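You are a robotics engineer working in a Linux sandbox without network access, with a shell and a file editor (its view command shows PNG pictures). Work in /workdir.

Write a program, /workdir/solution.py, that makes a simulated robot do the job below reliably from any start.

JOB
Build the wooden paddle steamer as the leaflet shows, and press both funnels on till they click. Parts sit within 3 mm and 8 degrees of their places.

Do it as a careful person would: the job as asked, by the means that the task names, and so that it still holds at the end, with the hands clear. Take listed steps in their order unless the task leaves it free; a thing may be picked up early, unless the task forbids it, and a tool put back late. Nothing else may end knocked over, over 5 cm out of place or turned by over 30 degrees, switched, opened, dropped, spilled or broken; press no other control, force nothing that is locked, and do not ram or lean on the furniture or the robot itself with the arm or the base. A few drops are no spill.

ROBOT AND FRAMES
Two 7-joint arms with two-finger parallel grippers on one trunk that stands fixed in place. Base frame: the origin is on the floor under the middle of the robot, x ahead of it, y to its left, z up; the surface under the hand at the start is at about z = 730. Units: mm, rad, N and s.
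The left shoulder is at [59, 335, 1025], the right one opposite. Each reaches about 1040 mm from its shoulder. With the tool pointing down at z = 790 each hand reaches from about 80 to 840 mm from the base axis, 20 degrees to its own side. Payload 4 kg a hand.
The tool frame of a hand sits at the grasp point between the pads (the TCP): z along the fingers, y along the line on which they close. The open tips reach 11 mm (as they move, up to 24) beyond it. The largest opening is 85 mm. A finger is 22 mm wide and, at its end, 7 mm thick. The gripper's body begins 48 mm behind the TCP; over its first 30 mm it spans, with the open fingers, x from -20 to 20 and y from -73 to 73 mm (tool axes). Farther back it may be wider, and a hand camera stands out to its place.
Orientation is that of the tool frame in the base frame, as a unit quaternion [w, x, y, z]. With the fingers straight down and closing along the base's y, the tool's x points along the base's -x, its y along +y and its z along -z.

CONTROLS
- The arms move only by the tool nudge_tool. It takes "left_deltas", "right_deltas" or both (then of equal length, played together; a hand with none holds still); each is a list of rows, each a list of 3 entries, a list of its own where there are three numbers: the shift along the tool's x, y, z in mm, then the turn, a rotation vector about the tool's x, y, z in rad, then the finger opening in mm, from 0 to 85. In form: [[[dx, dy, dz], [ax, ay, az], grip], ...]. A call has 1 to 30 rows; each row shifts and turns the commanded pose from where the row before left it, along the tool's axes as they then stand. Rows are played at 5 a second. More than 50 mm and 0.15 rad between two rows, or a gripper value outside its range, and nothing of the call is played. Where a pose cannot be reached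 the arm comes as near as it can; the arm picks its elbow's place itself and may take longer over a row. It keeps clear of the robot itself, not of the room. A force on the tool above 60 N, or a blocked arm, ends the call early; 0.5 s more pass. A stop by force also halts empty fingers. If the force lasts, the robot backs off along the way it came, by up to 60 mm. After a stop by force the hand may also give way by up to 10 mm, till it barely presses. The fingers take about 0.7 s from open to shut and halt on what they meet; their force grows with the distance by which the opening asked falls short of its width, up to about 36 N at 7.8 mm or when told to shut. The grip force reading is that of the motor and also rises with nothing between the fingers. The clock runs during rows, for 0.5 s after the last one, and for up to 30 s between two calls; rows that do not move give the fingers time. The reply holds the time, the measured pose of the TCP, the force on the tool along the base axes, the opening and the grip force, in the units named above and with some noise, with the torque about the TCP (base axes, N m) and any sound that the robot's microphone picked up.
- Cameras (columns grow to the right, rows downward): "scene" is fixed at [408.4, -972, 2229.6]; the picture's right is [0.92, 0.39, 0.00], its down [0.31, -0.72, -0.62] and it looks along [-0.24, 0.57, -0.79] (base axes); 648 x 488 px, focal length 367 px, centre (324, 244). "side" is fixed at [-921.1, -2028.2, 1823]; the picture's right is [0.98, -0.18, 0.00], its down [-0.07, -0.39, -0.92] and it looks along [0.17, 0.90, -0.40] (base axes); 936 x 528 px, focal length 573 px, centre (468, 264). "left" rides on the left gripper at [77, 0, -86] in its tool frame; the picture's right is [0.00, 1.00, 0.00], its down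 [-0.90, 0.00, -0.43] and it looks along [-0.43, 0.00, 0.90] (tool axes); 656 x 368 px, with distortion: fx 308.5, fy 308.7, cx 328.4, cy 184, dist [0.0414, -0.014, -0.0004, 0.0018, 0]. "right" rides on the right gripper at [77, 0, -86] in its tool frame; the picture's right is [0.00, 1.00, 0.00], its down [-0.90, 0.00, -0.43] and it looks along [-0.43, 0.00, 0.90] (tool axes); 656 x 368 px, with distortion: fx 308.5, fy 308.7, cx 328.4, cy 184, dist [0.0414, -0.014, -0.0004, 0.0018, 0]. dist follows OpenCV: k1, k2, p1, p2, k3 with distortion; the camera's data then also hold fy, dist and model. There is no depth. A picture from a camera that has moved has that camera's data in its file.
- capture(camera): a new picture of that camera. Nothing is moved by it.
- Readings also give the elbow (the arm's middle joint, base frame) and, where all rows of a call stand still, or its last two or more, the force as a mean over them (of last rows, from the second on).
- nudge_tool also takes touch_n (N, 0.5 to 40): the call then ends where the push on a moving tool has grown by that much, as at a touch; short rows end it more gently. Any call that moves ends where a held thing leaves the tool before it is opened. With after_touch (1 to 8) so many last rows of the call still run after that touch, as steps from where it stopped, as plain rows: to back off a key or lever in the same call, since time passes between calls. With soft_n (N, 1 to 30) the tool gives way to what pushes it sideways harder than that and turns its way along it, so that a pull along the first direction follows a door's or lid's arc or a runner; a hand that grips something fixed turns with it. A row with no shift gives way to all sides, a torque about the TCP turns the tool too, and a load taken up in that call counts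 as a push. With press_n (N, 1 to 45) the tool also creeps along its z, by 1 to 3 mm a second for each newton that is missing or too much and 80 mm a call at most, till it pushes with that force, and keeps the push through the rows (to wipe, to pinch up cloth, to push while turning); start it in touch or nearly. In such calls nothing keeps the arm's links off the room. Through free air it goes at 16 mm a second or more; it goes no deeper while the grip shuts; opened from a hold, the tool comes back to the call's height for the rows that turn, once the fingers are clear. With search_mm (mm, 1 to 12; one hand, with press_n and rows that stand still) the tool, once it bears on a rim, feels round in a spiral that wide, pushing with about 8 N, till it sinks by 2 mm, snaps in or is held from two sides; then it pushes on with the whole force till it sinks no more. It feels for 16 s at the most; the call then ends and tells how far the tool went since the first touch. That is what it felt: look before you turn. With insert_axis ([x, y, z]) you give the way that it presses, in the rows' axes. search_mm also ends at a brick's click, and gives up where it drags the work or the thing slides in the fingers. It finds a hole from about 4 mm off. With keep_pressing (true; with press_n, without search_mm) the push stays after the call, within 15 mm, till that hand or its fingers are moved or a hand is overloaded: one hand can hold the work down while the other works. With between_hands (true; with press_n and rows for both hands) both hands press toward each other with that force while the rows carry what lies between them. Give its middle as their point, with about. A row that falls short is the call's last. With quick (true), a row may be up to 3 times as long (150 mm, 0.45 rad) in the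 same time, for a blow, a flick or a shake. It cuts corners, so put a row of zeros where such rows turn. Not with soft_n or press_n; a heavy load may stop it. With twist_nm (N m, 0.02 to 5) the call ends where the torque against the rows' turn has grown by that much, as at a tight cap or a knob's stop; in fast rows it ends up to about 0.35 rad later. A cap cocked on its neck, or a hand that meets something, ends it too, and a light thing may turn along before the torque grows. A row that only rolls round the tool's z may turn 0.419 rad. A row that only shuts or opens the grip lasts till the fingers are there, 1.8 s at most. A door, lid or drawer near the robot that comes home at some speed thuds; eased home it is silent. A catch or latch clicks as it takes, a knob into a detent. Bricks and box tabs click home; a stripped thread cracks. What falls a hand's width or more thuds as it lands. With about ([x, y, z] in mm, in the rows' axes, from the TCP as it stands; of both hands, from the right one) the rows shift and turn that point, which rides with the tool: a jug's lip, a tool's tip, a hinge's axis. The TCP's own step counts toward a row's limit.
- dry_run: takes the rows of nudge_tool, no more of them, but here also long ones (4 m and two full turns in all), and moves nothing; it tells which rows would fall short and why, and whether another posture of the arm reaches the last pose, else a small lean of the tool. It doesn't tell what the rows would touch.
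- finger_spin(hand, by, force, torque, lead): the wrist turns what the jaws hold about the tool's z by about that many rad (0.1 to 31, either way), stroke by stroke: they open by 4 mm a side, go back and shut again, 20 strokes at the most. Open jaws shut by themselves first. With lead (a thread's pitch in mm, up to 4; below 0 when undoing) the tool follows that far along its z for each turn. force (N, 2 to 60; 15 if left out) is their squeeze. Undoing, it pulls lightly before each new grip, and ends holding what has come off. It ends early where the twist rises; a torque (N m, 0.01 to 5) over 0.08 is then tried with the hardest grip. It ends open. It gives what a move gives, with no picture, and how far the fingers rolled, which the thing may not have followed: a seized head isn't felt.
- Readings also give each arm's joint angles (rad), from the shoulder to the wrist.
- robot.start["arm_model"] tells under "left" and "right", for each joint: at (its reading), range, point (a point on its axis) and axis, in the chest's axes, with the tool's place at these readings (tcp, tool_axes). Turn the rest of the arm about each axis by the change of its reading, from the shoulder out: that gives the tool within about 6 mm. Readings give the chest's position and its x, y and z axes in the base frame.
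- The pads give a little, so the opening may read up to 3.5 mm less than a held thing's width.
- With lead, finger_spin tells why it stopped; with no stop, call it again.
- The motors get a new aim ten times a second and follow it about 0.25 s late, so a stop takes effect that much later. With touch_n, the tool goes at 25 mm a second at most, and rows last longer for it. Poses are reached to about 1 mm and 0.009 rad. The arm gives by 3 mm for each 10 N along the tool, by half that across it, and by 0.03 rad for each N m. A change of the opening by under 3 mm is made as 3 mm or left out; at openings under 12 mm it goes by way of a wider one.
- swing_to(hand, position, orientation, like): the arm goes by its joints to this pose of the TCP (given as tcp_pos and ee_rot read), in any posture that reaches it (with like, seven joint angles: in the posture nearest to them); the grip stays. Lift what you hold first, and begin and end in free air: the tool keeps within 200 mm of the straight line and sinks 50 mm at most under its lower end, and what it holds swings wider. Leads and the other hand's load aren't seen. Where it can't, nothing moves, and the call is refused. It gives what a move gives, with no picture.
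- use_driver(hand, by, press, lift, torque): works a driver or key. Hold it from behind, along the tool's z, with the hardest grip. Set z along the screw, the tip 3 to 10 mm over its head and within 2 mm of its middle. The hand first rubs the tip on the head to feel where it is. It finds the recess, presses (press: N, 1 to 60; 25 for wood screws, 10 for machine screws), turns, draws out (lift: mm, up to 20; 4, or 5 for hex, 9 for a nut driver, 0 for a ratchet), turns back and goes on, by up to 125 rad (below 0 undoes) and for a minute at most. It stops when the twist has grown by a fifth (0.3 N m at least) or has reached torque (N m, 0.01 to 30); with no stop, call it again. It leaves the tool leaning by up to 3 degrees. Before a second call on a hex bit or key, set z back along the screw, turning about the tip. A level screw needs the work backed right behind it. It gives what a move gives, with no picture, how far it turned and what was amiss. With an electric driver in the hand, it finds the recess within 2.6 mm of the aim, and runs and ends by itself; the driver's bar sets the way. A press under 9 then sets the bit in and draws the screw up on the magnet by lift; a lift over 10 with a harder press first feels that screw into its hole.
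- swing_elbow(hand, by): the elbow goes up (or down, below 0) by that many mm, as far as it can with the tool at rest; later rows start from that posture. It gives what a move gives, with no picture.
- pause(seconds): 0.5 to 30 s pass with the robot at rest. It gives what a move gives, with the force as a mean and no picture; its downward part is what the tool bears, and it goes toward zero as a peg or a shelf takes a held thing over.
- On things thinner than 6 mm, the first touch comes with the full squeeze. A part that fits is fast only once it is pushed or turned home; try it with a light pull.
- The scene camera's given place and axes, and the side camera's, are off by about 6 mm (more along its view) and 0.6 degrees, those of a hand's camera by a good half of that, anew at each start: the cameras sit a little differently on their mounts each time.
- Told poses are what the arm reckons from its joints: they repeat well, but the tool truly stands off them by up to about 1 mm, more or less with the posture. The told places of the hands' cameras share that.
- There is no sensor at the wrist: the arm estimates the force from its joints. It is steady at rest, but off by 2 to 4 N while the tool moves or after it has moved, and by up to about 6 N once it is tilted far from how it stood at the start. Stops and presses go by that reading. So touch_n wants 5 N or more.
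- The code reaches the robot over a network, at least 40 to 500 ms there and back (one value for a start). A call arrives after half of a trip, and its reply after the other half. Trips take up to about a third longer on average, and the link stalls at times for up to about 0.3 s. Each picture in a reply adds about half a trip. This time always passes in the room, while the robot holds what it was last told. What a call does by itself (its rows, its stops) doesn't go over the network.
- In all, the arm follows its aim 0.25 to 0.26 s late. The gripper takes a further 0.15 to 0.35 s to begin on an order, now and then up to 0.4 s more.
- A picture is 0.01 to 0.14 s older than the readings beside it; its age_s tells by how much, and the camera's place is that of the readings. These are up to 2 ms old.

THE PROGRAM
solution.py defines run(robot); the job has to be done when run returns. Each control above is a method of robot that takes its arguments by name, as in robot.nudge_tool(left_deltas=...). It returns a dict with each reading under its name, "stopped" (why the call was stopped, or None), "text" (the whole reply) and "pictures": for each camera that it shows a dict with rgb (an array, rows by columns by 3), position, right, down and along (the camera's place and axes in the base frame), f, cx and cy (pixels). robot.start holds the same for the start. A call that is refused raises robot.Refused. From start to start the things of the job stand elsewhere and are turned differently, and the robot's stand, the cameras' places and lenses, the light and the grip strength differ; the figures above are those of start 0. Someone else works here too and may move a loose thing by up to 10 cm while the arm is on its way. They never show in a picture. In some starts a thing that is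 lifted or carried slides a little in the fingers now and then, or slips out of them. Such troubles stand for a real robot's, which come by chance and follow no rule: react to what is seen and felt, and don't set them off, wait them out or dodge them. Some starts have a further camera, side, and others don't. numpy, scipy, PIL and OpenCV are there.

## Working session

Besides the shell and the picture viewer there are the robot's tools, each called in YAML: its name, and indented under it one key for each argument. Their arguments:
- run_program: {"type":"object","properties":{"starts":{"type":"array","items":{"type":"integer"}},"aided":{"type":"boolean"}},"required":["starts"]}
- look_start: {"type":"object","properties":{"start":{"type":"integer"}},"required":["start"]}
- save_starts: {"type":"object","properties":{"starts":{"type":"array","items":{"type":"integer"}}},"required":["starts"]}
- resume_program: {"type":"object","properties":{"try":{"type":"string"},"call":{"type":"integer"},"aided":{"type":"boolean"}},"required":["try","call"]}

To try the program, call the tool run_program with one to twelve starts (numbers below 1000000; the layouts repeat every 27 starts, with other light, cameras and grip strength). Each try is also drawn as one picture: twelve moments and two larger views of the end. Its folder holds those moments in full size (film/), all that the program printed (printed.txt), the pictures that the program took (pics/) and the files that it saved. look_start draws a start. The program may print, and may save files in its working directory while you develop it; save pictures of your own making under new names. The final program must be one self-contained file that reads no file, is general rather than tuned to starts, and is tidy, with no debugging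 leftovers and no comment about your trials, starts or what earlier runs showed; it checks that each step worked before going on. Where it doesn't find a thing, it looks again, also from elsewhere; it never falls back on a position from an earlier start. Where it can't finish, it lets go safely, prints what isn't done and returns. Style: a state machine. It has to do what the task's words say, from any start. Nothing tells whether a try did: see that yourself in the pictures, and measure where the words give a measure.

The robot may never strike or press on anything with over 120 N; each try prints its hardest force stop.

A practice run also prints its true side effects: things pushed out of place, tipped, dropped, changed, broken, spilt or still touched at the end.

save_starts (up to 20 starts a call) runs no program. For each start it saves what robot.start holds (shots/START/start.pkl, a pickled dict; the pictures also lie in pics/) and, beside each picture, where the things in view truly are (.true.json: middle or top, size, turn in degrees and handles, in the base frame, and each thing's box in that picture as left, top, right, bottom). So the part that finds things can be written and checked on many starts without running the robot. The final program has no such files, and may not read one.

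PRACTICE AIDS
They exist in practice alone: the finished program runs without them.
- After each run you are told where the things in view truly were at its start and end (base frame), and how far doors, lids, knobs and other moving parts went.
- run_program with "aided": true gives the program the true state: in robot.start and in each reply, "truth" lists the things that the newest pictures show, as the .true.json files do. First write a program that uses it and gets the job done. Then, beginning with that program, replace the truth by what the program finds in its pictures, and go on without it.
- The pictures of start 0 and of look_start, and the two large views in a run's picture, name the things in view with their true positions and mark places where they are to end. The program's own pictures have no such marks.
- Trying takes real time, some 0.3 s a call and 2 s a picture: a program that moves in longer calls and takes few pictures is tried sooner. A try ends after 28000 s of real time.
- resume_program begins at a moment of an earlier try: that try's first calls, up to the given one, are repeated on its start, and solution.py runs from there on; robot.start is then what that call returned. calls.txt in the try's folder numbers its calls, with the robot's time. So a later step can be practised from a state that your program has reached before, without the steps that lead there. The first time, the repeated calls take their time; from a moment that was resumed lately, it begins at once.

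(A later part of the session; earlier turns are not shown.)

```bash
cd /workdir && ls -la . src && wc -l src/*.py && cat build.py && cat src/a_geom.py
```

```text
.:
total 2268
drwxr-xr-x 10 agent agent    4096 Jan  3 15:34 .
drwxr-xr-x 22 root  root     4096 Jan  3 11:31 ..
-rw-r--r--  1 agent agent     349 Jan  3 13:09 build.py
-rw-r--r--  1 agent agent     788 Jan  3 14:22 cache.py
-rw-r--r--  1 agent agent  185404 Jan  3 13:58 cache12.pkl
-rw-r--r--  1 agent agent    6060 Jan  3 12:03 cal5.pkl
-rw-r--r--  1 agent agent    5830 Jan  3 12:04 cal5b.pkl
-rw-r--r--  1 agent agent     693 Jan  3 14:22 calls.py
-rw-r--r--  1 agent agent    6122 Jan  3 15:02 dev.py
-rw-r--r--  1 agent agent   10720 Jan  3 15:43 e1.py
-rw-r--r--  1 agent agent     383 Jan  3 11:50 ex1.py
-rw-r--r--  1 agent agent    1718 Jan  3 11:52 ex2.py
-rw-r--r--  1 agent agent    2928 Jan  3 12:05 ex3.py
-rw-r--r--  1 agent agent    2971 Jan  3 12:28 ex4.py
-rw-r--r--  1 agent agent    2243 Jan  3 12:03 id1.py
-rw-r--r--  1 agent agent     818 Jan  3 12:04 id2.py
-rw-r--r--  1 agent agent    4801 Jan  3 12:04 id3.py
-rw-r--r--  1 agent agent    1167 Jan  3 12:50 id4.py
-rw-r--r--  1 agent agent    1463 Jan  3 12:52 id5.py
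-rw-r--r--  1 agent agent    1390 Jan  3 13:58 id6.py
-rw-r--r--  1 agent agent    1433 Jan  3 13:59 id7.py
-rw-r--r--  1 agent agent    1509 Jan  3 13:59 id8.py
-rw-r--r--  1 agent agent    3832 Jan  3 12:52 ident.py
-rw-r--r--  1 agent agent     874 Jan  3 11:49 lay.py
-rw-r--r--  1 agent agent     291 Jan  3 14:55 lg.py
-rw-r--r--  1 agent agent    2202 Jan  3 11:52 lib0.py
-rw-r--r--  1 agent agent    1856 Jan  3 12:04 o2.py
-rw-r--r--  1 agent agent     619 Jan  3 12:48 o3.py
-rw-r--r--  1 agent agent     269 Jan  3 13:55 o4.py
-rw-r--r--  1 agent agent     305 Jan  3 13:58 o5.py
-rw-r--r--  1 agent agent    6251 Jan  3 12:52 old_geom.py
-rw-r--r--  1 agent agent    4446 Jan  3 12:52 old_view.py
-rw-r--r--  1 agent agent     557 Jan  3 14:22 pic.py
drwxr-xr-x  2 agent agent    4096 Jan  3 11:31 pics
-rw-r--r--  1 agent agent    2459 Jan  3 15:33 rep.py
-rw-r--r--  1 agent agent     142 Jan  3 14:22 rundir.py
drwxr-xr-x 30 agent agent    4096 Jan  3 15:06 runs
drwxr-xr-x 29 agent agent    4096 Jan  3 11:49 shots
-rw-r--r--  1 agent agent     821 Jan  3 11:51 show.py
-rw-r--r--  1 agent agent   79679 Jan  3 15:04 solution.py
drwxr-xr-x  2 agent agent    4096 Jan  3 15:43 src
drwxr-xr-x  2 agent agent    4096 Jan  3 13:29 src_v1
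drwxr-xr-x  2 agent agent    4096 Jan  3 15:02 src_v2
drwxr-xr-x  3 agent agent    4096 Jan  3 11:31 start0
-rw-r--r--  1 agent agent     296 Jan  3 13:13 sub.py
-rw-r--r--  1 agent agent     387 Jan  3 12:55 t1.py
-rw-r--r--  1 agent agent    1935 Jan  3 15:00 t10.py
-rw-r--r--  1 agent agent     814 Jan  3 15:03 t11.py
-rw-r--r--  1 agent agent     180 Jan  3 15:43 t12.py
-rw-r--r--  1 agent agent    1365 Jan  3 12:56 t2.py
-rw-r--r--  1 agent agent    1550 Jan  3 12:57 t3.py
-rw-r--r--  1 agent agent     419 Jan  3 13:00 t4.py
-rw-r--r--  1 agent agent    1441 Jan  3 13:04 t5.py
-rw-r--r--  1 agent agent    1137 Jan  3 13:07 t6.py
-rw-r--r--  1 agent agent     391 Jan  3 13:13 t7.py
-rw-r--r--  1 agent agent    1007 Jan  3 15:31 t8.py
-rw-r--r--  1 agent agent    1418 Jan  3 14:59 t9.py
-rw-r--r--  1 agent agent 1774943 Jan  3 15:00 tints.pkl
-rw-r--r--  1 agent agent    1064 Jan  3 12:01 tools.py
-rw-r--r--  1 agent agent    1293 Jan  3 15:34 tr.py
drwxr-xr-x  2 agent agent    4096 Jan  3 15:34 v
-rw-r--r--  1 agent agent     439 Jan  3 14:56 vw.py

src:
total 108
drwxr-xr-x  2 agent agent  4096 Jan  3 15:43 .
drwxr-xr-x 10 agent agent  4096 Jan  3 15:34 ..
-rw-r--r--  1 agent agent  9264 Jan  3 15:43 a_geom.py
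-rw-r--r--  1 agent agent 11269 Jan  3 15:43 b_models.py
-rw-r--r--  1 agent agent 16644 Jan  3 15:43 c_view.py
-rw-r--r--  1 agent agent 12717 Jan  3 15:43 d_plan.py
-rw-r--r--  1 agent agent  4773 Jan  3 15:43 e_arm.py
-rw-r--r--  1 agent agent  7318 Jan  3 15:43 e_scene.py
-rw-r--r--  1 agent agent 17661 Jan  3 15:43 f_job.py
-rw-r--r--  1 agent agent  2663 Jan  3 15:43 z_dev.py
  240 src/a_geom.py
  223 src/b_models.py
  316 src/c_view.py
  249 src/d_plan.py
  100 src/e_arm.py
  152 src/e_scene.py
  366 src/f_job.py
   60 src/z_dev.py
 1706 total
import glob,sys
final=len(sys.argv)>1
out=''
for f in sorted(glob.glob('/workdir/src/[a-z]_*.py')):
    if final and 'z_dev' in f: continue
    for l in open(f):
        if final and l.rstrip().endswith('#D'): continue
        out+=l
open('/workdir/solution.py','w').write(out)
compile(out,'solution.py','exec');print(len(out.splitlines()),'lines')
from functools import cached_property, lru_cache
from itertools import product

import cv2
import numpy as np
from scipy.optimize import linprog
from scipy.spatial import ConvexHull
from scipy.spatial.transform import Rotation

# ---------------------------------------------------------------- geometry

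EX, EY, EZ = np.eye(3)


def rot(v):
    return Rotation.from_rotvec(np.asarray(v, float)).as_matrix()


def rotvec(R):
    return Rotation.from_matrix(R).as_rotvec()


def unit(v):
    v = np.asarray(v, float)
    return v / (np.linalg.norm(v, axis=-1, keepdims=True) + 1e-12)


def frame(p=(0, 0, 0), R=None):
    T = np.eye(4)
    T[:3, 3] = p
    if R is not None:
        T[:3, :3] = R
    return T


def planar(x, y, z, yaw):
    return frame((x, y, z), rot(EZ * yaw))


def inv(T):
    return frame(-T[:3, :3].T @ T[:3, 3], T[:3, :3].T)


def apply(T, P):
    return np.asarray(P, float) @ T[:3, :3].T + T[:3, 3]


def shifted(T, d):
    return frame(T[:3, 3] + d, T[:3, :3])


def twisted(T, d, about=None):
    """T shifted by d[:3] and turned by d[3:] about a point, in the outer frame's axes."""
    about = T[:3, 3] if about is None else about
    R = rot(d[3:])
    return frame(R @ (T[:3, 3] - about) + about + d[:3], R @ T[:3, :3])


def yaw_of(T):
    return np.arctan2(T[1, 0], T[0, 0])


def wrapped(a):
    return (a + np.pi) % (2 * np.pi) - np.pi


def apart(A, B):
    """Distance and angle between two poses."""
    return np.linalg.norm(A[:3, 3] - B[:3, 3]), np.linalg.norm(rotvec(A[:3, :3].T @ B[:3, :3]))


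def angle(a, b):
    return np.arccos(np.clip(unit(a) @ unit(b), -1, 1))


def levelling(up):
    """The shortest turn that makes this direction point up."""
    return rot(unit(np.cross(up, EZ) + 1e-6 * EY) * angle(up, EZ))


def circle(r, x=0.0, y=0.0, n=24):
    a = np.arange(n) * 2 * np.pi / n
    r = r * 2 / (1 + np.cos(np.pi / n))
    return np.c_[x + r * np.cos(a), y + r * np.sin(a)]


def oblong(x0, x1, y0, y1):
    return np.array([(x0, y0), (x1, y0), (x1, y1), (x0, y1)], float)


def square(h, x=0.0, y=0.0):
    return oblong(x - h, x + h, y - h, y + h)


def mirrored(half):
    """An outline from its half-widths, given as (x, y) from stern to bow."""
    half = np.array(half, float)
    return np.vstack([half * (1, -1), half[::-1]])


def at(outline, z):
    return np.c_[outline, np.full(len(outline), float(z))]


class Shape:
    """A rigid thing: convex solids, and the edges that a camera may see on it."""

    def __init__(self, spacing=2.5, grain=1.8, skin=0.25):
        self.spacing, self.grain, self.skin = spacing, grain, skin
        self.solids = []
        self.volumes = []
        self.faces = []
        self.marks = []
        self.lines = []

    def loft(self, rings, colours, edges=True, cap=None):
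        """Add a convex solid through rings of corners, with a colour for each band."""
        rings = [np.asarray(r, float) for r in rings]
        if isinstance(colours, str):
            colours = [colours] * (len(rings) - 1)
        corners = np.vstack(rings)
        middle = corners.mean(0)
        solid = ConvexHull(corners)
        planes = solid.equations[np.unique(solid.equations.round(3), axis=0, return_index=True)[1]]
        self.volumes.append(solid.volume)
        self.solids.append((corners, planes, middle, np.linalg.norm(corners - middle, axis=1).max()))

        def face(poly, colour):
            n = unit(np.cross(poly - poly.mean(0), np.roll(poly, -1, 0) - poly.mean(0)).sum(0))
            n = n if n @ (poly.mean(0) - middle) > 0 else -n
            self.faces.append((poly, n, colour))
            return n, colour

        count = len(rings[0])
        bands = [[face(rings[0], colours[0])] * count]
        for a, b, colour in zip(rings, rings[1:], colours):
            bands.append([face(np.array([a[i - 1], a[i], b[i], b[i - 1]]), colour) for i in range(count)])
        bands.append([face(rings[-1], cap or colours[-1])] * count)
        if edges:
            for k, ring in enumerate(rings):
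                for i in range(count):
                    self._line(ring[i - 1], ring[i], bands[k][i], bands[k + 1][i])
                    if k:
                        self._line(rings[k - 1][i], ring[i], bands[k][i], bands[k][(i + 1) % count])
        return self

    def _line(self, a, b, one, other):
        self.lines.append((a, b, one[0], other[0], one[1] != other[1]))

    def prism(self, outline, z0, z1, colour, **more):
        return self.loft([at(outline, z0), at(outline, z1)], colour, **more)

    def turned(self, profile, colours, x=0.0, y=0.0, n=24, **more):
        return self.loft([at(circle(r, x, y, n), z) for r, z in profile], colours, **more)

    def mark(self, poly, normal, colour, edges=True):
        """Add a painted patch or the mouth of a hole."""
        poly, normal = np.asarray(poly, float), np.asarray(normal, float)
        self.marks.append((poly, normal))
        self.faces.append((poly + 0.05 * normal, normal, colour))
        if edges:
            self.lines += [(poly[i - 1], poly[i], normal, normal, True) for i in range(len(poly))]
        return self

    def done(self):
        """Lay points along the edges."""
        self.corners = np.vstack([s[0] for s in self.solids])
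        self.middle = (self.corners.min(0) + self.corners.max(0)) / 2
        self.mass_centre = np.average([(s[0].min(0) + s[0].max(0)) / 2 for s in self.solids], 0, self.volumes)
        self.radius = np.linalg.norm(self.corners - self.middle, axis=1).max()
        a, b, n1, n2, painted = map(np.array, zip(*self.lines))
        length = np.linalg.norm(b - a, axis=1)
        counts = np.maximum(1, np.round(length / self.spacing)).astype(int)
        k = np.repeat(np.arange(len(a)), counts)
        t = np.concatenate([(np.arange(c) + 0.5) / c for c in counts])[:, None]
        self.points = a[k] * (1 - t) + b[k] * t
        self.tangents, self.n1, self.n2, self.painted = unit(b - a)[k], n1[k], n2[k], painted[k]
        self.sharp = self.painted | ((self.n1 * self.n2).sum(1) < 0.5)
        self.weights = np.minimum(1, length / counts / self.spacing)[k]
        return self

    @cached_property
    def buried(self):
        """Which edge points lie inside a solid, or in the joint between two."""
        return self.holds(self.points + 0.3 * self.n1) & self.holds(self.points + 0.3 * self.n2)

    def holds(self, P, depth=0.0):
        """Which points lie inside, by more than this depth."""
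        inside = np.zeros(len(P), bool)
        for _, planes, _, _ in self.solids:
            inside |= (P @ planes[:, :3].T + planes[:, 3] < -depth).all(1)
        return inside

    @cached_property
    def surface(self):
        """Points all over the outside, about one grain apart."""
        found = []
        for poly, _, _ in self.faces:
            for i in range(1, len(poly) - 1):
                a, b, c = poly[0], poly[i], poly[i + 1]
                steps = [int(np.linalg.norm(d) / self.grain * 1.5) + 2 for d in (c - b, max(b - a, c - a, key=np.linalg.norm))]
                u, v = (g.reshape(-1, 1) for g in np.meshgrid(*(np.linspace(0, 1, n) for n in steps)))
                found.append(a + v * (b - a + u * (c - b)))
        P = np.vstack([self.corners] + found)
        return P[np.unique(np.round(P / self.grain), axis=0, return_index=True)[1]]

    @cached_property
    def paint(self):
        """Evenly spread points on the outside, with their normals and colours."""
        random = np.random.default_rng(0)
        tiles = [(poly[[0, i, i + 1]], normal, colour) for poly, normal, colour in self.faces if colour
                 for i in range(1, len(poly) - 1)]
        corners, normals, colours = map(np.array, zip(*tiles))
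        area = np.linalg.norm(np.cross(corners[:, 1] - corners[:, 0], corners[:, 2] - corners[:, 0]), axis=1)
        k = random.choice(len(area), 700, p=area / area.sum())
        P = np.einsum("ij,ijk->ik", random.dirichlet((1, 1, 1), len(k)), corners[k])
        covered = self.holds(P + 0.3 * normals[k])
        for poly, normal in self.marks:
            side = np.cross(np.roll(poly, -1, 0) - poly, P[:, None] - poly) @ normal
            covered |= (abs((P - poly[0]) @ normal + 0.5) < 0.52) & ((side > 0).all(1) | (side < 0).all(1))
        k, P = k[~covered], P[~covered]
        return P, normals[k], np.array([list(COLOURS).index(c) for c in colours[k]])

    def hides(self, eye, P):
        """Which points lie behind or inside this shape, seen from eye (all in its own frame)."""
        hidden = np.zeros(len(P), bool)
        D = P - eye
        DD = (D * D).sum(1)
        for _, planes, middle, radius in self.solids:
            t = np.clip(D @ (middle - eye) / DD, 0, 1)
            miss = np.linalg.norm(eye - middle + D * t[:, None], axis=1)
            near = np.flatnonzero(~hidden & (miss < radius + 2 * abs(self.skin)))
            if len(near):
                start = planes[:, :3] @ eye + planes[:, 3] + self.skin
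                slope = D[near] @ planes[:, :3].T
                t = -start / np.where(abs(slope) < 1e-9, 1e-9, slope)
                enter = np.where(slope < 0, t, 0).max(1)
                leave = np.where(slope >= 0, t, 1).min(1)
                hidden[near] = enter < np.minimum(leave, 1)
        return hidden
```

```bash
cd /workdir && cat src/b_models.py
```

```text
# ---------------------------------------------------------------- the hand and the kit

TABLE = 730.0
BOARD_THICKNESS = 9.0
DECK = 52.0
HOLDER_HEIGHT = 22.0
PAD_LENGTH, PAD_WIDTH = 36.5, 22.0
FULL_OPENING = 85.0


def tip_reach(opening):
    """How far the finger tips stand beyond the TCP; the linkage swings them forward as they shut."""
    return np.sqrt(57.5 ** 2 - (opening / 2 - 5.7) ** 2) - 33.4


@lru_cache(maxsize=None)
def hand_shape(opening):
    """The gripper, its camera and the wrist in the tool frame, at a whole number of millimetres."""
    half, tip = opening / 2, tip_reach(opening)
    crank = np.radians(-7 + 46 * (1 - opening / FULL_OPENING))
    knuckle = np.array([30.6 + 31.7 * np.cos(crank), -83.5 + 31.7 * np.sin(crank)])
    joint, heel = np.array([half + 7.5, tip - 43.5]), np.array([half + 25.5, tip - 50.5])
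    shape = Shape(1.5, grain=4.0, skin=-1.2)

    def plate(side, thickness, outline):
        outline = np.asarray(outline, float)
        outline = outline[ConvexHull(outline).vertices] * (side, 1)
        shape.loft([np.c_[np.full(len(outline), x), outline] for x in (-thickness, thickness)], "black", edges=False)

    def link(*ends):
        return np.vstack([circle(r, *end, n=8) for end, r in ends])

    for side in (-1, 1):
        plate(side, 11, oblong(half, half + 7, tip - PAD_LENGTH, tip))
        plate(side, 8, oblong(half + 7, half + 13, tip - 40, tip - 6))
        plate(side, 15, link((joint, 7), (heel, 6.5)))
        plate(side, 14, link((heel, 6.5), (knuckle, 8)))
        plate(side, 14, link((joint, 6), ((13.2, -77.5), 7)))
        plate(side, 20, link((0.6 * joint + 0.4 * np.array([13.2, -77.5]), 6), ((13.2, -77.5), 7)))
        plate(side, 8, link(((30.6, -83.5), 8), (knuckle, 8)))
        strip = oblong(side * (half + 1.3), side * (half + 6.6), tip - 36.0, tip - 2.2)
        shape.mark(np.c_[np.full(4, 11.0), strip], EX, "white")
    plate(1, 15, [(-20, -48), (20, -48), (42, -80), (38, -100), (-38, -100), (-42, -80)])
    shape.turned([(38, -98), (38, -140)], "black", n=12, edges=False)
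    shape.turned([(42, -140), (46, -240), (46, -355)], "white", n=12, edges=False)
    shape.prism(oblong(-57, -30, -19, 19), -117, -78, "black", edges=False)
    shape.prism(oblong(33, 83, -48, 48), -160, -137, "white", edges=False)
    shape.done()
    in_sight = list(shape.solids)
    shape.prism(oblong(60, 100, -17, 17), -113, -80, "black", edges=False)
    shape.solids = in_sight
    return shape


def hull_shape():
    shape = Shape(3.0)
    deck = mirrored([(-200.2, 12.4), (-196.3, 22.2), (-186.5, 31.1), (-168.1, 38.3), (-137.8, 41.3), (87.2, 41.3),
                     (120, 37.3), (155.3, 27.2), (182.2, 14.3), (200.2, 2.4)])
    shape.prism(oblong(-205, 205, -60, 60), 0, 10, "brown", edges=False)
    shape.loft([at(deck * (0.94, 0.8), 10), at(deck, DECK)], "black", edges=False)
    shape.mark(at(deck, DECK), EZ, "deck")

    def pin(x, y, radius, height):
        profile = [(radius, DECK), (radius, DECK + height - 1.7), (radius - 1.2, DECK + height)]
        shape.turned(profile, "wood", x, y, n=12)

    for side in (-1, 1):
        sponson = np.array([(-61.7, 41.2), (61.7, 41.2), (43.4, 69.4), (-43.4, 69.4)]) * (1, side)
        shape.prism(sponson, DECK - 6, DECK, "black", edges=False).mark(at(sponson, DECK + 0.06), EZ, "black")
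        for x in (-20, 20):
            pin(x, 58 * side, 3.0, 9)
    for x, radius, height in ((-139, 2.9, 9), (-111, 2.9, 9), (-58, 3.85, 62), (-16, 3.85, 62), (160, 2.9, 11.5)):
        pin(x, 0, radius, height)
    shape.loft([at(square(h, 52), DECK + z) for h, z in ((4, 0), (4, 54.2), (2.8, 56))], "wood")
    for x in (-180, 120):
        shape.mark(at(circle(2.85, x, 0, 12), DECK + 0.06), EZ, "black")
    return shape.done()


def plank_shape(half_length, half_width, height, colour):
    """The saloon and the sun deck: square aft, rounded forward, with holes for the three posts."""
    nose = [(half_length - 18.7 * (1 - np.sin(t)), half_width * np.cos(t)) for t in np.linspace(0, 1.55, 9)]
    shape = Shape().prism(mirrored([(-half_length, half_width)] + nose), 0, height, colour)
    for z, normal in ((0, -EZ), (height, EZ)):
        for hole in (circle(3.95, -61, 0, 16), circle(3.95, -19, 0, 16), square(4.1, 49)):
            shape.mark(at(hole, z), normal, "black")
    return shape


def saloon_shape():
    shape = plank_shape(85.2, 25.2, 30, "white")
    for i, side in product(range(9), (-1, 1)):
        window = oblong(-75.2, -66.7, 12.9, 22.4) + (15.48 * i, 0)
        shape.mark(np.insert(window, 1, 25.2 * side, axis=1), side * EY, "black")
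    return shape.done()


def funnel_shape():
    shape = Shape(2.0).turned([(13, z) for z in (0, 44, 50, 61.9)], ["yellow", "red", "black"], n=32)
    return shape.mark(at(circle(4.2, n=12), 0), -EZ, "black").done()


def wheelhouse_shape():
    shape = Shape(2.0).prism(square(18.1), 0, 28.3, "white").prism(square(20), 28.3, 31.6, "green")
    for quarter, i in product(range(4), (-1, 0, 1)):
        R = rot(EZ * quarter * np.pi / 2)
        window = oblong(-3.1, 3.1, 13.2, 21.6) + (11.05 * i, 0)
        shape.mark(np.insert(window, 0, 18.1, axis=1) @ R.T, R @ EX, "black")
    return shape.mark(at(square(4.2), 0), -EZ, "black").done()


def paddle_box_shape():
    arc = np.linspace(0, np.pi, 13)
    arch = np.vstack([(37.8, 0), np.c_[37.8 * np.cos(arc), 5.9 + 32.1 * np.sin(arc)], (-37.8, 0)])
    shape = Shape(2.0).loft([np.insert(arch, 1, y, axis=1) for y in (-10.9, 10.9)], "black")
    for side in (-1, 1):
        ray = np.insert(oblong(-1.2, 1.2, 9.45, 29.4), 1, 11.35 * side, axis=1)
        for turn in np.arange(-4, 5) * np.pi / 10:
            shape.mark(ray @ rot(EY * turn).T * (1, 1, 0.91) + 5.45 * EZ, side * EY, "white")
        sun = np.maximum(circle(6.5, 0, 6.25, 14), (-7, 2))
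        shape.mark(np.insert(sun, 1, 11.45 * side, axis=1), side * EY, "yellow")
    return shape.done()


def lifeboat_shape():
    half = [(0, 11.85), (9.3, 11.1), (17.1, 9.25), (23.3, 6.85), (27.9, 4.2), (30.8, 0.3)]
    outline = mirrored([(-x, y) for x, y in half[:0:-1]] + half)
    shape = Shape(2.0).loft([at(outline * 0.952, 0), at(outline, 18)], "orange")
    for x in (-11.05, 11.05):
        shape.mark(at(oblong(x - 1.33, x + 1.33, -10.7, 10.7), 18.65), EZ, "white")
    return shape.done()


def capstan_shape():
    shape = Shape(1.5)
    for radius, z0, z1 in ((8.95, 0, 3), (6.8, 3, 17.5), (9, 17.5, 20.4)):
        shape.turned([(radius, z0), (radius, z1)], "green")
    return shape.mark(at(circle(3, n=12), 0), -EZ, "black").done()


def staff_shape(foot, head, height):
    """A pole on a collar, with a peg under it. The origin is where the collar bears on the deck."""
    shape = Shape(2.0, grain=1.5).turned([(1.9, -14), (2.8, -12.5), (2.8, 0)], "wood", n=12)
    return shape.turned([(6.9, 0), (6.9, 18)], "wood").turned([(foot, 18), (head, height)], "wood", n=12)


def mast_shape():
    return staff_shape(3.3, 2.8, 105).turned([(8.1, 63), (8.1, 76.5)], "white").done()


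def with_flag(shape):
    return shape.loft([[(-2.2, y, 44.5), (-2.2, y, 60.2), (-24, y, 52.4)] for y in (-0.9, 0.9)], "red").done()


def leaflet_shape():
    """The leaflet on its stand; the origin is the middle of its lower edge, and it leans along y."""
    face = np.array([(-211, 0, 3), (211, 0, 3), (211, 152, 266), (-211, 152, 266)], float)
    foot, normal = np.vstack([face[:2], face[1::-1] + 0.35 * (face[2] - face[1])]), unit((0, -263, 152))
    shape = Shape(6.0, grain=3.0).loft([face, face + (0, 5, -3)], [None], edges=False)
    shape.lines += [(foot[i - 1], foot[i], normal, normal, True) for i in range(3)]
    return shape.mark(foot, normal, "white", edges=False).done()


def patch(across, width, span, heights, within=np.inf):
    """Where the pads may bear: the axis they close along, the width there and points midway between them."""
    along = np.cross(across, EZ)
    grid = product(np.arange(-span, span + 0.1, 2.0), np.arange(heights[0], heights[1] + 0.1, 1.0))
    return across, width, np.array([u * along + z * EZ for u, z in grid if np.hypot(u, z) <= within])


class Kind:
    """A sort of thing: its shape, the number of turns about z that leave it alike (0 if round),
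    where it may be gripped and how deep it goes onto its pins."""

    def __init__(self, name, shape, fold, patches=(), depth=0.0):
        self.name, self.shape, self.fold, self.patches, self.depth = name, shape, fold, patches, depth
        self.turns = np.array([frame(R=rot(EZ * a)) for a in np.arange(fold or 24) * 2 * np.pi / (fold or 24)])
        self.peg = -shape.corners[:, 2].min()

    @cached_property
    def attitudes(self):
        """The ways in which the thing can rest on a flat top, the most upright first."""
        planes, centre = ConvexHull(self.shape.corners).equations, self.shape.mass_centre
        heights = -(planes[:, :3] @ centre + planes[:, 3])
        feet = centre + heights[:, None] * planes[:, :3]
        steady = ((feet @ planes[:, :3].T + planes[:, 3]).max(1) < 0.05) & (heights < 2.6 * heights.min())
        ups = []
        for k in sorted(np.flatnonzero(steady), key=lambda k: (round(heights[k], 1), abs(planes[k, 1]))):
            up = -planes[k, :3]
            up = up if self.fold else np.array([np.hypot(up[0], up[1]), 0, up[2]])
            if all(angle(apply(turn, up), other) > 0.7 for turn in self.turns for other in ups):
                ups.append(up)
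        return [levelling(up) for up in sorted(ups, key=lambda up: -up[2])]


HULL = Kind("hull", hull_shape(), 1)
BOARD = Kind("board", Shape(8.0, grain=2.0).prism(oblong(-380, 380, -162.5, 162.5), -BOARD_THICKNESS, 0, "blue").done(), 2)
LEAFLET_STAND = Kind("leaflet", leaflet_shape(), 1)
HOLDER = Kind("mast holder", Shape().prism(oblong(-52, 52, -21, 21), 0, HOLDER_HEIGHT, "wood").done(), 2)
SALOON = Kind("saloon block", saloon_shape(), 1, [patch(EY, 50, 42, (1, 29))], 62)
SUN_DECK = Kind("sun deck", plank_shape(91, 28.1, 10, "teak").done(), 1, [patch(EY, 56, 42, (1, 10))], 32)
FUNNEL = Kind("funnel", funnel_shape(), 0, [patch(EY, 26, 0, (1, 61))], 22)
WHEELHOUSE = Kind("wheelhouse", wheelhouse_shape(), 4, [patch(EY, 40, 18, (29, 31))], 16)
PADDLE_BOX = Kind("paddle box", paddle_box_shape(), 2, [patch(EY, 22, 22, (2, 37), 37), patch(EX, 76, 10, (1, 6))], 9)
LIFEBOAT = Kind("lifeboat", lifeboat_shape(), 2, [patch(EY, 24, 6, (6, 18)), patch(EX, 61, 0, (8, 18))], 9)
CAPSTAN = Kind("capstan", capstan_shape(), 0, [patch(EY, 18, 0, (1, 20))], 11.5)
MAST = Kind("mast", mast_shape(), 0, [patch(EY, 16, 0, (63, 77)), patch(EY, 14, 0, (1, 18))], 14)
FLAGSTAFF = Kind("flagstaff", with_flag(staff_shape(2.2, 2, 62.2)), 1,
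                 [patch(rot(EZ * a) @ EY, 14, 0, (1, 18)) for a in np.radians(np.arange(-80, 91, 10))], 14)
FLAG = with_flag(Shape(1.0))

# The leaflet's steps 2 to 8: what goes where, in the hull's frame (x to the bow, z up from the board).
STEPS = [
    [(SALOON, (3, 0, DECK))],
    [(SUN_DECK, (3, 0, DECK + 30))],
    [(FUNNEL, (-58, 0, DECK + 40)), (FUNNEL, (-16, 0, DECK + 40))],
    [(WHEELHOUSE, (52, 0, DECK + 40))],
    [(PADDLE_BOX, (0, 58, DECK)), (PADDLE_BOX, (0, -58, DECK))],
    [(CAPSTAN, (160, 0, DECK)), (LIFEBOAT, (-125, 0, DECK))],
    [(MAST, (120, 0, DECK)), (FLAGSTAFF, (-180, 0, DECK))],
]
```

```bash
cd /workdir && cat src/c_view.py
```

```text
# ---------------------------------------------------------------- pictures

# Each paint against the board's blue: log(red/green) and log(blue/green), their spreads, and the range of log brightness.
COLOURS = {
    "blue": ((0.0, 0.0), (0.07, 0.06), (-0.7, 0.4)),
    "white": ((0.27, -0.34), (0.07, 0.06), (0.2, 1.7)),
    "black": ((0.27, -0.24), (0.08, 0.07), (-2.2, -0.1)),
    "deck": ((0.51, -0.76), (0.08, 0.09), (0.1, 1.1)),
    "brown": ((0.56, -0.45), (0.09, 0.08), (-1.2, 0.0)),
    "wood": ((0.77, -1.0), (0.1, 0.14), (-1.0, 0.8)),
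    "teak": ((0.8, -0.94), (0.09, 0.1), (-0.3, 0.8)),
    "yellow": ((0.71, -1.33), (0.12, 0.17), (-0.7, 0.7)),
    "red": ((1.5, -0.5), (0.3, 0.2), (-1.5, 0.0)),
    "green": ((-0.32, -0.58), (0.12, 0.07), (-0.9, 0.7)),
    "orange": ((1.17, -1.09), (0.17, 0.12), (-0.6, 0.8)),
}
HUES, HUE_SPREADS, SHADES = (np.array(column, np.float32) for column in zip(*COLOURS.values()))


def tints_of(rgb):
    """Hue and brightness with the camera's tone curve undone, so that shade leaves the hue alone."""
    rgb = np.clip(rgb, 0, 255)
    logs = np.log(rgb + 12) - 0.5 * np.log(285 - rgb)
    return np.dstack([logs[..., 0] - logs[..., 1], logs[..., 2] - logs[..., 1], logs.mean(2)])


def likeness(tints, colour):
    """From 0 to 1, how well tints fit the paints with these numbers."""
    shade = tints[..., 2] - np.clip(tints[..., 2], SHADES[colour][..., 0], SHADES[colour][..., 1])
    misfit = (((tints[..., :2] - HUES[colour]) / HUE_SPREADS[colour]) ** 2).sum(-1) + (shade / 0.2) ** 2
    return 1 / (1 + (misfit / 6) ** 3)


def camera_frame(picture):
    axes = np.array([picture["right"], picture["down"], picture["along"]]).T
    return frame(picture["position"], Rotation.from_matrix(axes).as_matrix())


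class View:
    """One picture of a hand camera, freed of distortion, with the pose of the hand that took it."""

    def __init__(self, picture, arm):
        self.arm, self.hand = arm, hand_shape(min(round(arm.width), round(FULL_OPENING)))
        self.tool = camera_frame(picture) @ inv(arm.told_mount)
        self.focal = np.array([picture["f"], picture.get("fy", picture["f"])], float)
        self.centre = np.array([picture["cx"], picture["cy"]], float)
        raw = np.asarray(picture["rgb"], np.float32)
        self.size = raw.shape[1::-1]
        lens = np.array([[self.focal[0], 0, self.centre[0]], [0, self.focal[1], self.centre[1]], [0, 0, 1]])
        u, v = cv2.initUndistortRectifyMap(lens, np.array(picture.get("dist", np.zeros(5)), float), None, lens,
                                           self.size, cv2.CV_32FC1)
        self.rgb = cv2.GaussianBlur(cv2.remap(raw, u, v, cv2.INTER_CUBIC, borderMode=cv2.BORDER_REPLICATE), (0, 0), 0.6)
        self.valid = (u > 3) & (v > 3) & (u < self.size[0] - 4) & (v < self.size[1] - 4)
        self.valid[[0, -1]] = self.valid[:, [0, -1]] = False
        tints = tints_of(self.rgb)
        board = (tints[..., 1] - tints[..., 0] > 0.21) & (tints[..., 1] > 0.08) & (tints[..., 2] > 1.2)
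        if board.mean() > 0.02:
            arm.board_tint = np.median(tints[board], axis=0)
        self.tints = (tints - arm.board_tint).astype(np.float32)

    @property
    def camera(self):
        return self.tool @ self.arm.mount

    def pixels(self, C):
        """Pixels of points in the camera's frame."""
        return C[..., :2] / np.maximum(C[..., 2:], 1e-3) * self.focal + self.centre

    def project(self, P):
        return self.pixels(apply(inv(self.camera), P))

    def cells(self, uv):
        """Rows and columns of pixels; what lies outside the picture goes to its border, which is not valid."""
        return tuple((np.clip(uv[..., i], 0, self.size[i] - 1) + 0.5).astype(int) for i in (1, 0))

    def in_sight(self, P, others):
        """Which points are in the picture and hidden neither by the hand nor by the others."""
        seen = self.valid[self.cells(self.project(P))]
        eye = self.camera[:3, 3]
        for shape, pose in [(self.hand, self.tool)] + list(others):
            k = np.flatnonzero(seen)
            into = inv(pose)
            seen[k] = ~shape.hides(apply(into, eye), apply(into, P[k]))
        return seen

    def edges(self, shape, T, others=()):
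        """Numbers of the shape's edge points that are in plain sight."""
        sight = unit(apply(inv(T), self.camera[:3, 3]) - shape.points)
        a, b = (sight * shape.n1).sum(1), (sight * shape.n2).sum(1)
        k = np.flatnonzero((a * b < 0) | (shape.sharp & (a > 0.12) & (b > 0.12)))
        if shape is self.hand:
            return k
        return k[self.in_sight(apply(T, shape.points[k]), [(shape, T)] + list(others))]

    def measure(self, shape, T, k, reach):
        """For edge points: their places, the pixels they move across their edge for 1 mm along each base
        axis, how many pixels off the picture's nearest edge lies, and how much that edge counts."""
        camera = self.camera
        P = apply(T, shape.points[k])
        C = apply(inv(camera), P)
        uv = self.pixels(C)
        along = unit(self.project(P + 0.1 * shape.tangents[k] @ T[:3, :3].T) - uv)
        normal = along[:, ::-1] * (1, -1)
        g = normal * self.focal / C[:, 2:]
        pull = np.c_[g, -(g * C[:, :2]).sum(1) / C[:, 2]] @ camera[:3, :3].T

        steps = np.arange(-reach - 1.5, reach + 1.6, 0.5)
        line = uv[:, None] + normal[:, None] * steps[:, None]
        profile = 0
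        for side in (-1, 0, 1):
            q = (line + side * along[:, None]).astype(np.float32)
            profile = profile + cv2.remap(self.rgb, q[..., 0], q[..., 1], cv2.INTER_CUBIC,
                                          borderMode=cv2.BORDER_REPLICATE) / 3
        level = profile[:, 2:].mean(2) + profile[:, :-2].mean(2)
        slope = np.linalg.norm(profile[:, 2:] - profile[:, :-2], axis=2) * np.sqrt(200 / (abs(level) + 50))
        before, middle, after = slope[:, :-2], slope[:, 1:-1], slope[:, 2:]
        merit = ((middle >= before) & (middle > after)) * np.minimum(middle, 50)
        best = (merit * np.exp(-0.5 * (steps[2:-2] / (0.7 * reach)) ** 2)).argmax(1)
        pick = np.arange(len(k)), best
        bend = np.minimum(before[pick] - 2 * middle[pick] + after[pick], -1e-6)
        offset = steps[2:-2][best] + np.clip(0.25 * (before[pick] - after[pick]) / bend, -0.5, 0.5)
        return P, pull, offset, np.clip((merit[pick] - 6) / 20, 0, 1)

    def cover(self, things):
        """The pixels that these shapes cover, at their poses."""
        mask = np.zeros(self.valid.shape, np.uint8)
        for shape, pose in things:
            into = inv(self.camera) @ pose
            for corners, *_ in shape.solids:
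                C = apply(into, corners)
                if C[:, 2].min() > 5:
                    outline = np.clip(self.pixels(C), -5000, 5000).round().astype(np.int32)
                    cv2.fillConvexPoly(mask, cv2.convexHull(outline), 1)
        return cv2.dilate(mask, np.ones((5, 5), np.uint8)) > 0

    @cached_property
    def grain(self):
        """The direction of the edges, as doubled angles, with a length of up to 1."""
        gx, gy = (cv2.Sobel(self.rgb, -1, *order, scale=0.125) for order in ((1, 0), (0, 1)))
        field = np.dstack([(gy * gy - gx * gx).sum(2), -2 * (gx * gy).sum(2)])
        field *= 100 / (abs(self.rgb.mean(2, keepdims=True)) + 25)
        length = np.linalg.norm(field, axis=2, keepdims=True) + 1e-3
        return field / length * np.clip((np.sqrt(length) - 6) / 14, 0, 1)


def edge_weights(shape, k, offset, strength, reach):
    return shape.weights[k] * strength / (1 + (offset / (0.25 * reach)) ** 2) / 1.5


def fit(shape, T, views, others, spread, reaches=(6, 4, 3, 2, 2), axes=np.eye(3), about=None):
    """Lay the shape's edges onto those of the pictures. spread is how far T may be off, in shifts along and
    turns about the given axes. Returns the pose and the covariance of its shift and turn in the base frame."""
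    about = apply(T, shape.middle) if about is None else about
    both = np.kron(np.eye(2), axes)
    prior = both @ np.diag(np.asarray(spread, float) ** -2) @ both.T
    change, pose = np.zeros(6), T
    for i, reach in enumerate(reaches):
        if i % 2 == 0:
            seen = [view.edges(shape, pose, others) for view in views]
        A, b = prior.copy(), -prior @ change
        for view, k in zip(views, seen):
            if len(k):
                P, pull, offset, strength = view.measure(shape, pose, k, reach)
                J = np.c_[pull, np.cross(P - about - change[:3], pull)]
                weight = edge_weights(shape, k, offset, strength, reach)
                A, b = A + J.T @ (J * weight[:, None]), b + J.T @ (weight * offset)
        change = change + np.linalg.solve(A, b)
        pose = twisted(T, change, about)
    return pose, np.linalg.inv(A)


def outlined(shape, T, view, others):
    """For the edge points in sight: how well the picture shows an edge there, and how much each counts."""
    k = view.edges(shape, T, others)
    if not len(k):
        return np.zeros((2, 0))
    _, _, offset, strength = view.measure(shape, T, k, 2)
    sight = apply(inv(T), view.camera[:3, 3]) - shape.points[k]
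    plain = ((sight * shape.n1[k]).sum(1) * (sight * shape.n2[k]).sum(1) < 0) | shape.painted[k]
    return (abs(offset) < 1.0) * strength, shape.weights[k] * (0.2 + plain)


def agreement(shape, T, view, others):
    """How well the picture bears a pose out, from 0 to 1, and the share of the shape that it shows."""
    P, normals, colours = shape.paint
    sight = unit(apply(inv(T), view.camera[:3, 3]) - P)
    weight = np.maximum((sight * normals).sum(1), 0)
    facing = np.flatnonzero((weight > 0.1) & ~shape.hides(apply(inv(T), view.camera[:3, 3]), P))
    seen = facing[view.in_sight(apply(T, P[facing]), others)]
    edged, counts = outlined(shape, T, view, others)
    if len(seen) < 5 or len(edged) < 5:
        return 0.0, 0.0
    tints = view.tints[view.cells(view.project(apply(T, P[seen])))]
    painted = np.average(likeness(tints, colours[seen]), weights=weight[seen])
    return painted * np.average(edged, weights=counts), weight[seen].sum() / weight[facing].sum()


def shifts_in_picture(view, step, count):
    """A square grid of shifts across the camera's line of sight."""
    grid = step * np.arange(-count, count + 1)
    return [view.camera[:3, :2] @ shift for shift in product(grid, grid)]


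def resting(shape, R, x, y, floor):
    """The pose in which the shape, turned by R, has its middle over (x, y) and rests at this height."""
    middle = R @ shape.middle
    return frame((x - middle[0], y - middle[1], floor - (shape.corners @ R[2]).min()), R)


def guesses(view, shape, attitudes, spots, step, taken, count):
    """The poses, out of these attitudes on these spots, that best fit the picture's colours and edges."""
    camera = view.camera
    into = inv(camera)
    C = apply(into, spots + EZ * min(shape.radius, 25) / 2)
    free = (view.valid & ~view.cover([(view.hand, view.tool)] + taken)).astype(np.float32)
    inside = (C[:, 2] > 40) & (abs(view.pixels(C) - view.centre) < np.array(view.size) / 2 + 30).all(1)
    if not inside.any():
        return []
    spots, C = spots[inside], C[inside]
    blur = max(1.0, 0.45 * step * view.focal[0] / np.median(C[:, 2]))
    P, normals, colours = (a[:90] for a in shape.paint)
    used, colours = np.unique(colours, return_inverse=True)
    painted = np.stack([cv2.GaussianBlur(likeness(view.tints, c) * free, (0, 0), blur) for c in used], -1)
    grain = cv2.GaussianBlur(view.grain * free[..., None], (0, 0), blur) * (0.6 + 0.7 * blur)
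    reach = int(0.3 * min(shape.radius, 60) * view.focal[0] / np.median(C[:, 2])) * 2 + 1
    spots = spots[cv2.dilate(painted.max(2), np.ones((reach, reach)))[view.cells(view.pixels(C))] > 0.4]
    if not len(spots):
        return []
    k = np.random.default_rng(0).permutation(np.flatnonzero(~shape.buried))
    k = np.r_[k[shape.sharp[k]][:110], k[~shape.sharp[k]][:110]]
    share = np.where(shape.sharp[k], shape.weights[shape.sharp].sum() / max(shape.sharp[k].sum(), 1),
                     shape.weights[~shape.sharp].sum() / max((~shape.sharp[k]).sum(), 1)).astype(np.float32)
    origins = apply(into, spots).astype(np.float32)
    scores = np.zeros((len(attitudes), len(spots)))
    for i, R in enumerate(attitudes):
        pose = frame(R=into[:3, :3]) @ resting(shape, R, 0, 0, 0)

        def turned(vectors):
            return (vectors @ pose[:3, :3].T).astype(np.float32)

        def facing(points, directions):
            return -(origins @ turned(directions).T + (points * turned(directions)).sum(1))

        def mean(values, weights, cells):
            seen = free[cells] * weights
            return (values * seen).sum(1) / (0.7 * seen.sum(1) + 0.3 * weights.sum(1) + 1e-6)

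        points = apply(pose, P).astype(np.float32)
        cells = view.cells(view.pixels(origins[:, None] + points))
        colour = mean(painted[cells + (colours,)], np.maximum(facing(points, normals), 0), cells)
        points, tangents = apply(pose, shape.points[k]).astype(np.float32), turned(shape.tangents[k])
        a, b = facing(points, shape.n1[k]), facing(points, shape.n2[k])
        C = origins[:, None] + points
        cells = view.cells(view.pixels(C))
        dx, dy = (tangents[:, j] - C[..., j] / C[..., 2] * tangents[:, 2] for j in (0, 1))
        field = grain[cells]
        along = (field[..., 0] * (dx * dx - dy * dy) + field[..., 1] * 2 * dx * dy) / (dx * dx + dy * dy + 1e-6)
        outline = mean(np.minimum(along, 0.8), share * ((a * b < 0) + 0.5 * (shape.sharp[k] & (a > 0) & (b > 0))), cells)
        scores[i] = colour * (outline + 0.05)
    found = []
    while len(found) < count and scores.max() > 0.03:
        i, j = np.unravel_index(scores.argmax(), scores.shape)
        found.append(resting(shape, attitudes[i], *spots[j]))
        alike = np.array([np.trace(R.T @ attitudes[i]) > 2.8 for R in attitudes])
        distance = np.linalg.norm(spots - spots[j], axis=1)
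        scores[np.ix_(alike, distance < 3 * step)] = 0
        scores[:, distance < shape.radius / 2] *= 0.8
    return found


def find_pads(arm, views):
    """Shift the camera on the hand to where its pictures show the finger pads."""
    view, spread = views[-1], (2, 2, 2, 0.001, 0.001, 0.001)

    def tried(shift):
        pose = fit(view.hand, shifted(view.tool, shift), [view], [], spread, (5, 4, 3, 2))[0]
        held = inv(view.tool) @ pose
        return sum(np.dot(*outlined(v.hand, v.tool @ held, v, [])) for v in views), held

    shifts = [shift + depth * view.camera[:3, 2] for shift in shifts_in_picture(view, 2.7, 3) for depth in range(-15, 16, 5)]
    held = max(map(tried, shifts), key=lambda entry: entry[0])[1]
    arm.mount = inv(held) @ arm.mount


def calibrate(arm, views, shape, T):
    """Find how the camera truly sits on the hand, from pictures of one thing and of the finger pads.
    Returns the thing's pose."""
    loose = np.array([8, 8, 8, 0.04, 0.04, 0.04])
    wobble = np.diag([0.4, 0.4, 0.4, 0.001, 0.001, 0.001]) ** 2
    pad_error = np.diag([0.5, 0.2, 0.5, 0.01, 0.02, 0.01]) ** 2
    find_pads(arm, views)
    for count in (1, 1, 0):
        A = np.diag(1 / np.r_[20, 20, 5, 0.003, 0.003, 0.1, 5, 5, 5, 0.02, 0.02, 0.02] ** 2)
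        b = np.zeros(12)
        b[3:5] = -A[3, 3] * rotvec(T[:3, :3] @ rot(-EZ * yaw_of(T)))[:2]
        for view in views:
            R, middle = view.tool[:3, :3], apply(T, shape.middle)
            both = np.kron(np.eye(2), R)
            fits = [fit(shape, shifted(T, shift), [view], [], loose, (7, 5, 3, 2) if count else (2, 2))
                    for shift in shifts_in_picture(view, 5, count)]
            thing = max(fits, key=lambda entry: agreement(shape, entry[0], view, [])[0])
            pads = fit(view.hand, view.tool, [view], [], loose, (3, 2, 2), about=view.tool[:3, 3])
            for (seen, spread), pose, about, own, error in (
                    (thing, T, middle, 1, wobble),
                    (pads, view.tool, view.tool[:3, 3], 0, len(views) * both @ pad_error @ both.T)):
                change = np.r_[apply(seen @ inv(pose), about) - about, rotvec(seen[:3, :3] @ pose[:3, :3].T)]
                lever = np.cross(R.T, about - view.tool[:3, 3]).T
                J = np.c_[own * np.eye(6), -np.block([[R, lever], [0 * R, R]])]
                weight = np.linalg.inv(spread + error)
                A, b = A + J.T @ weight @ J, b + J.T @ weight @ change
        step = np.linalg.solve(A, b)
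        T = twisted(T, step[:6], apply(T, shape.middle))
        arm.mount = twisted(arm.mount, step[6:], np.zeros(3))
    return T
```

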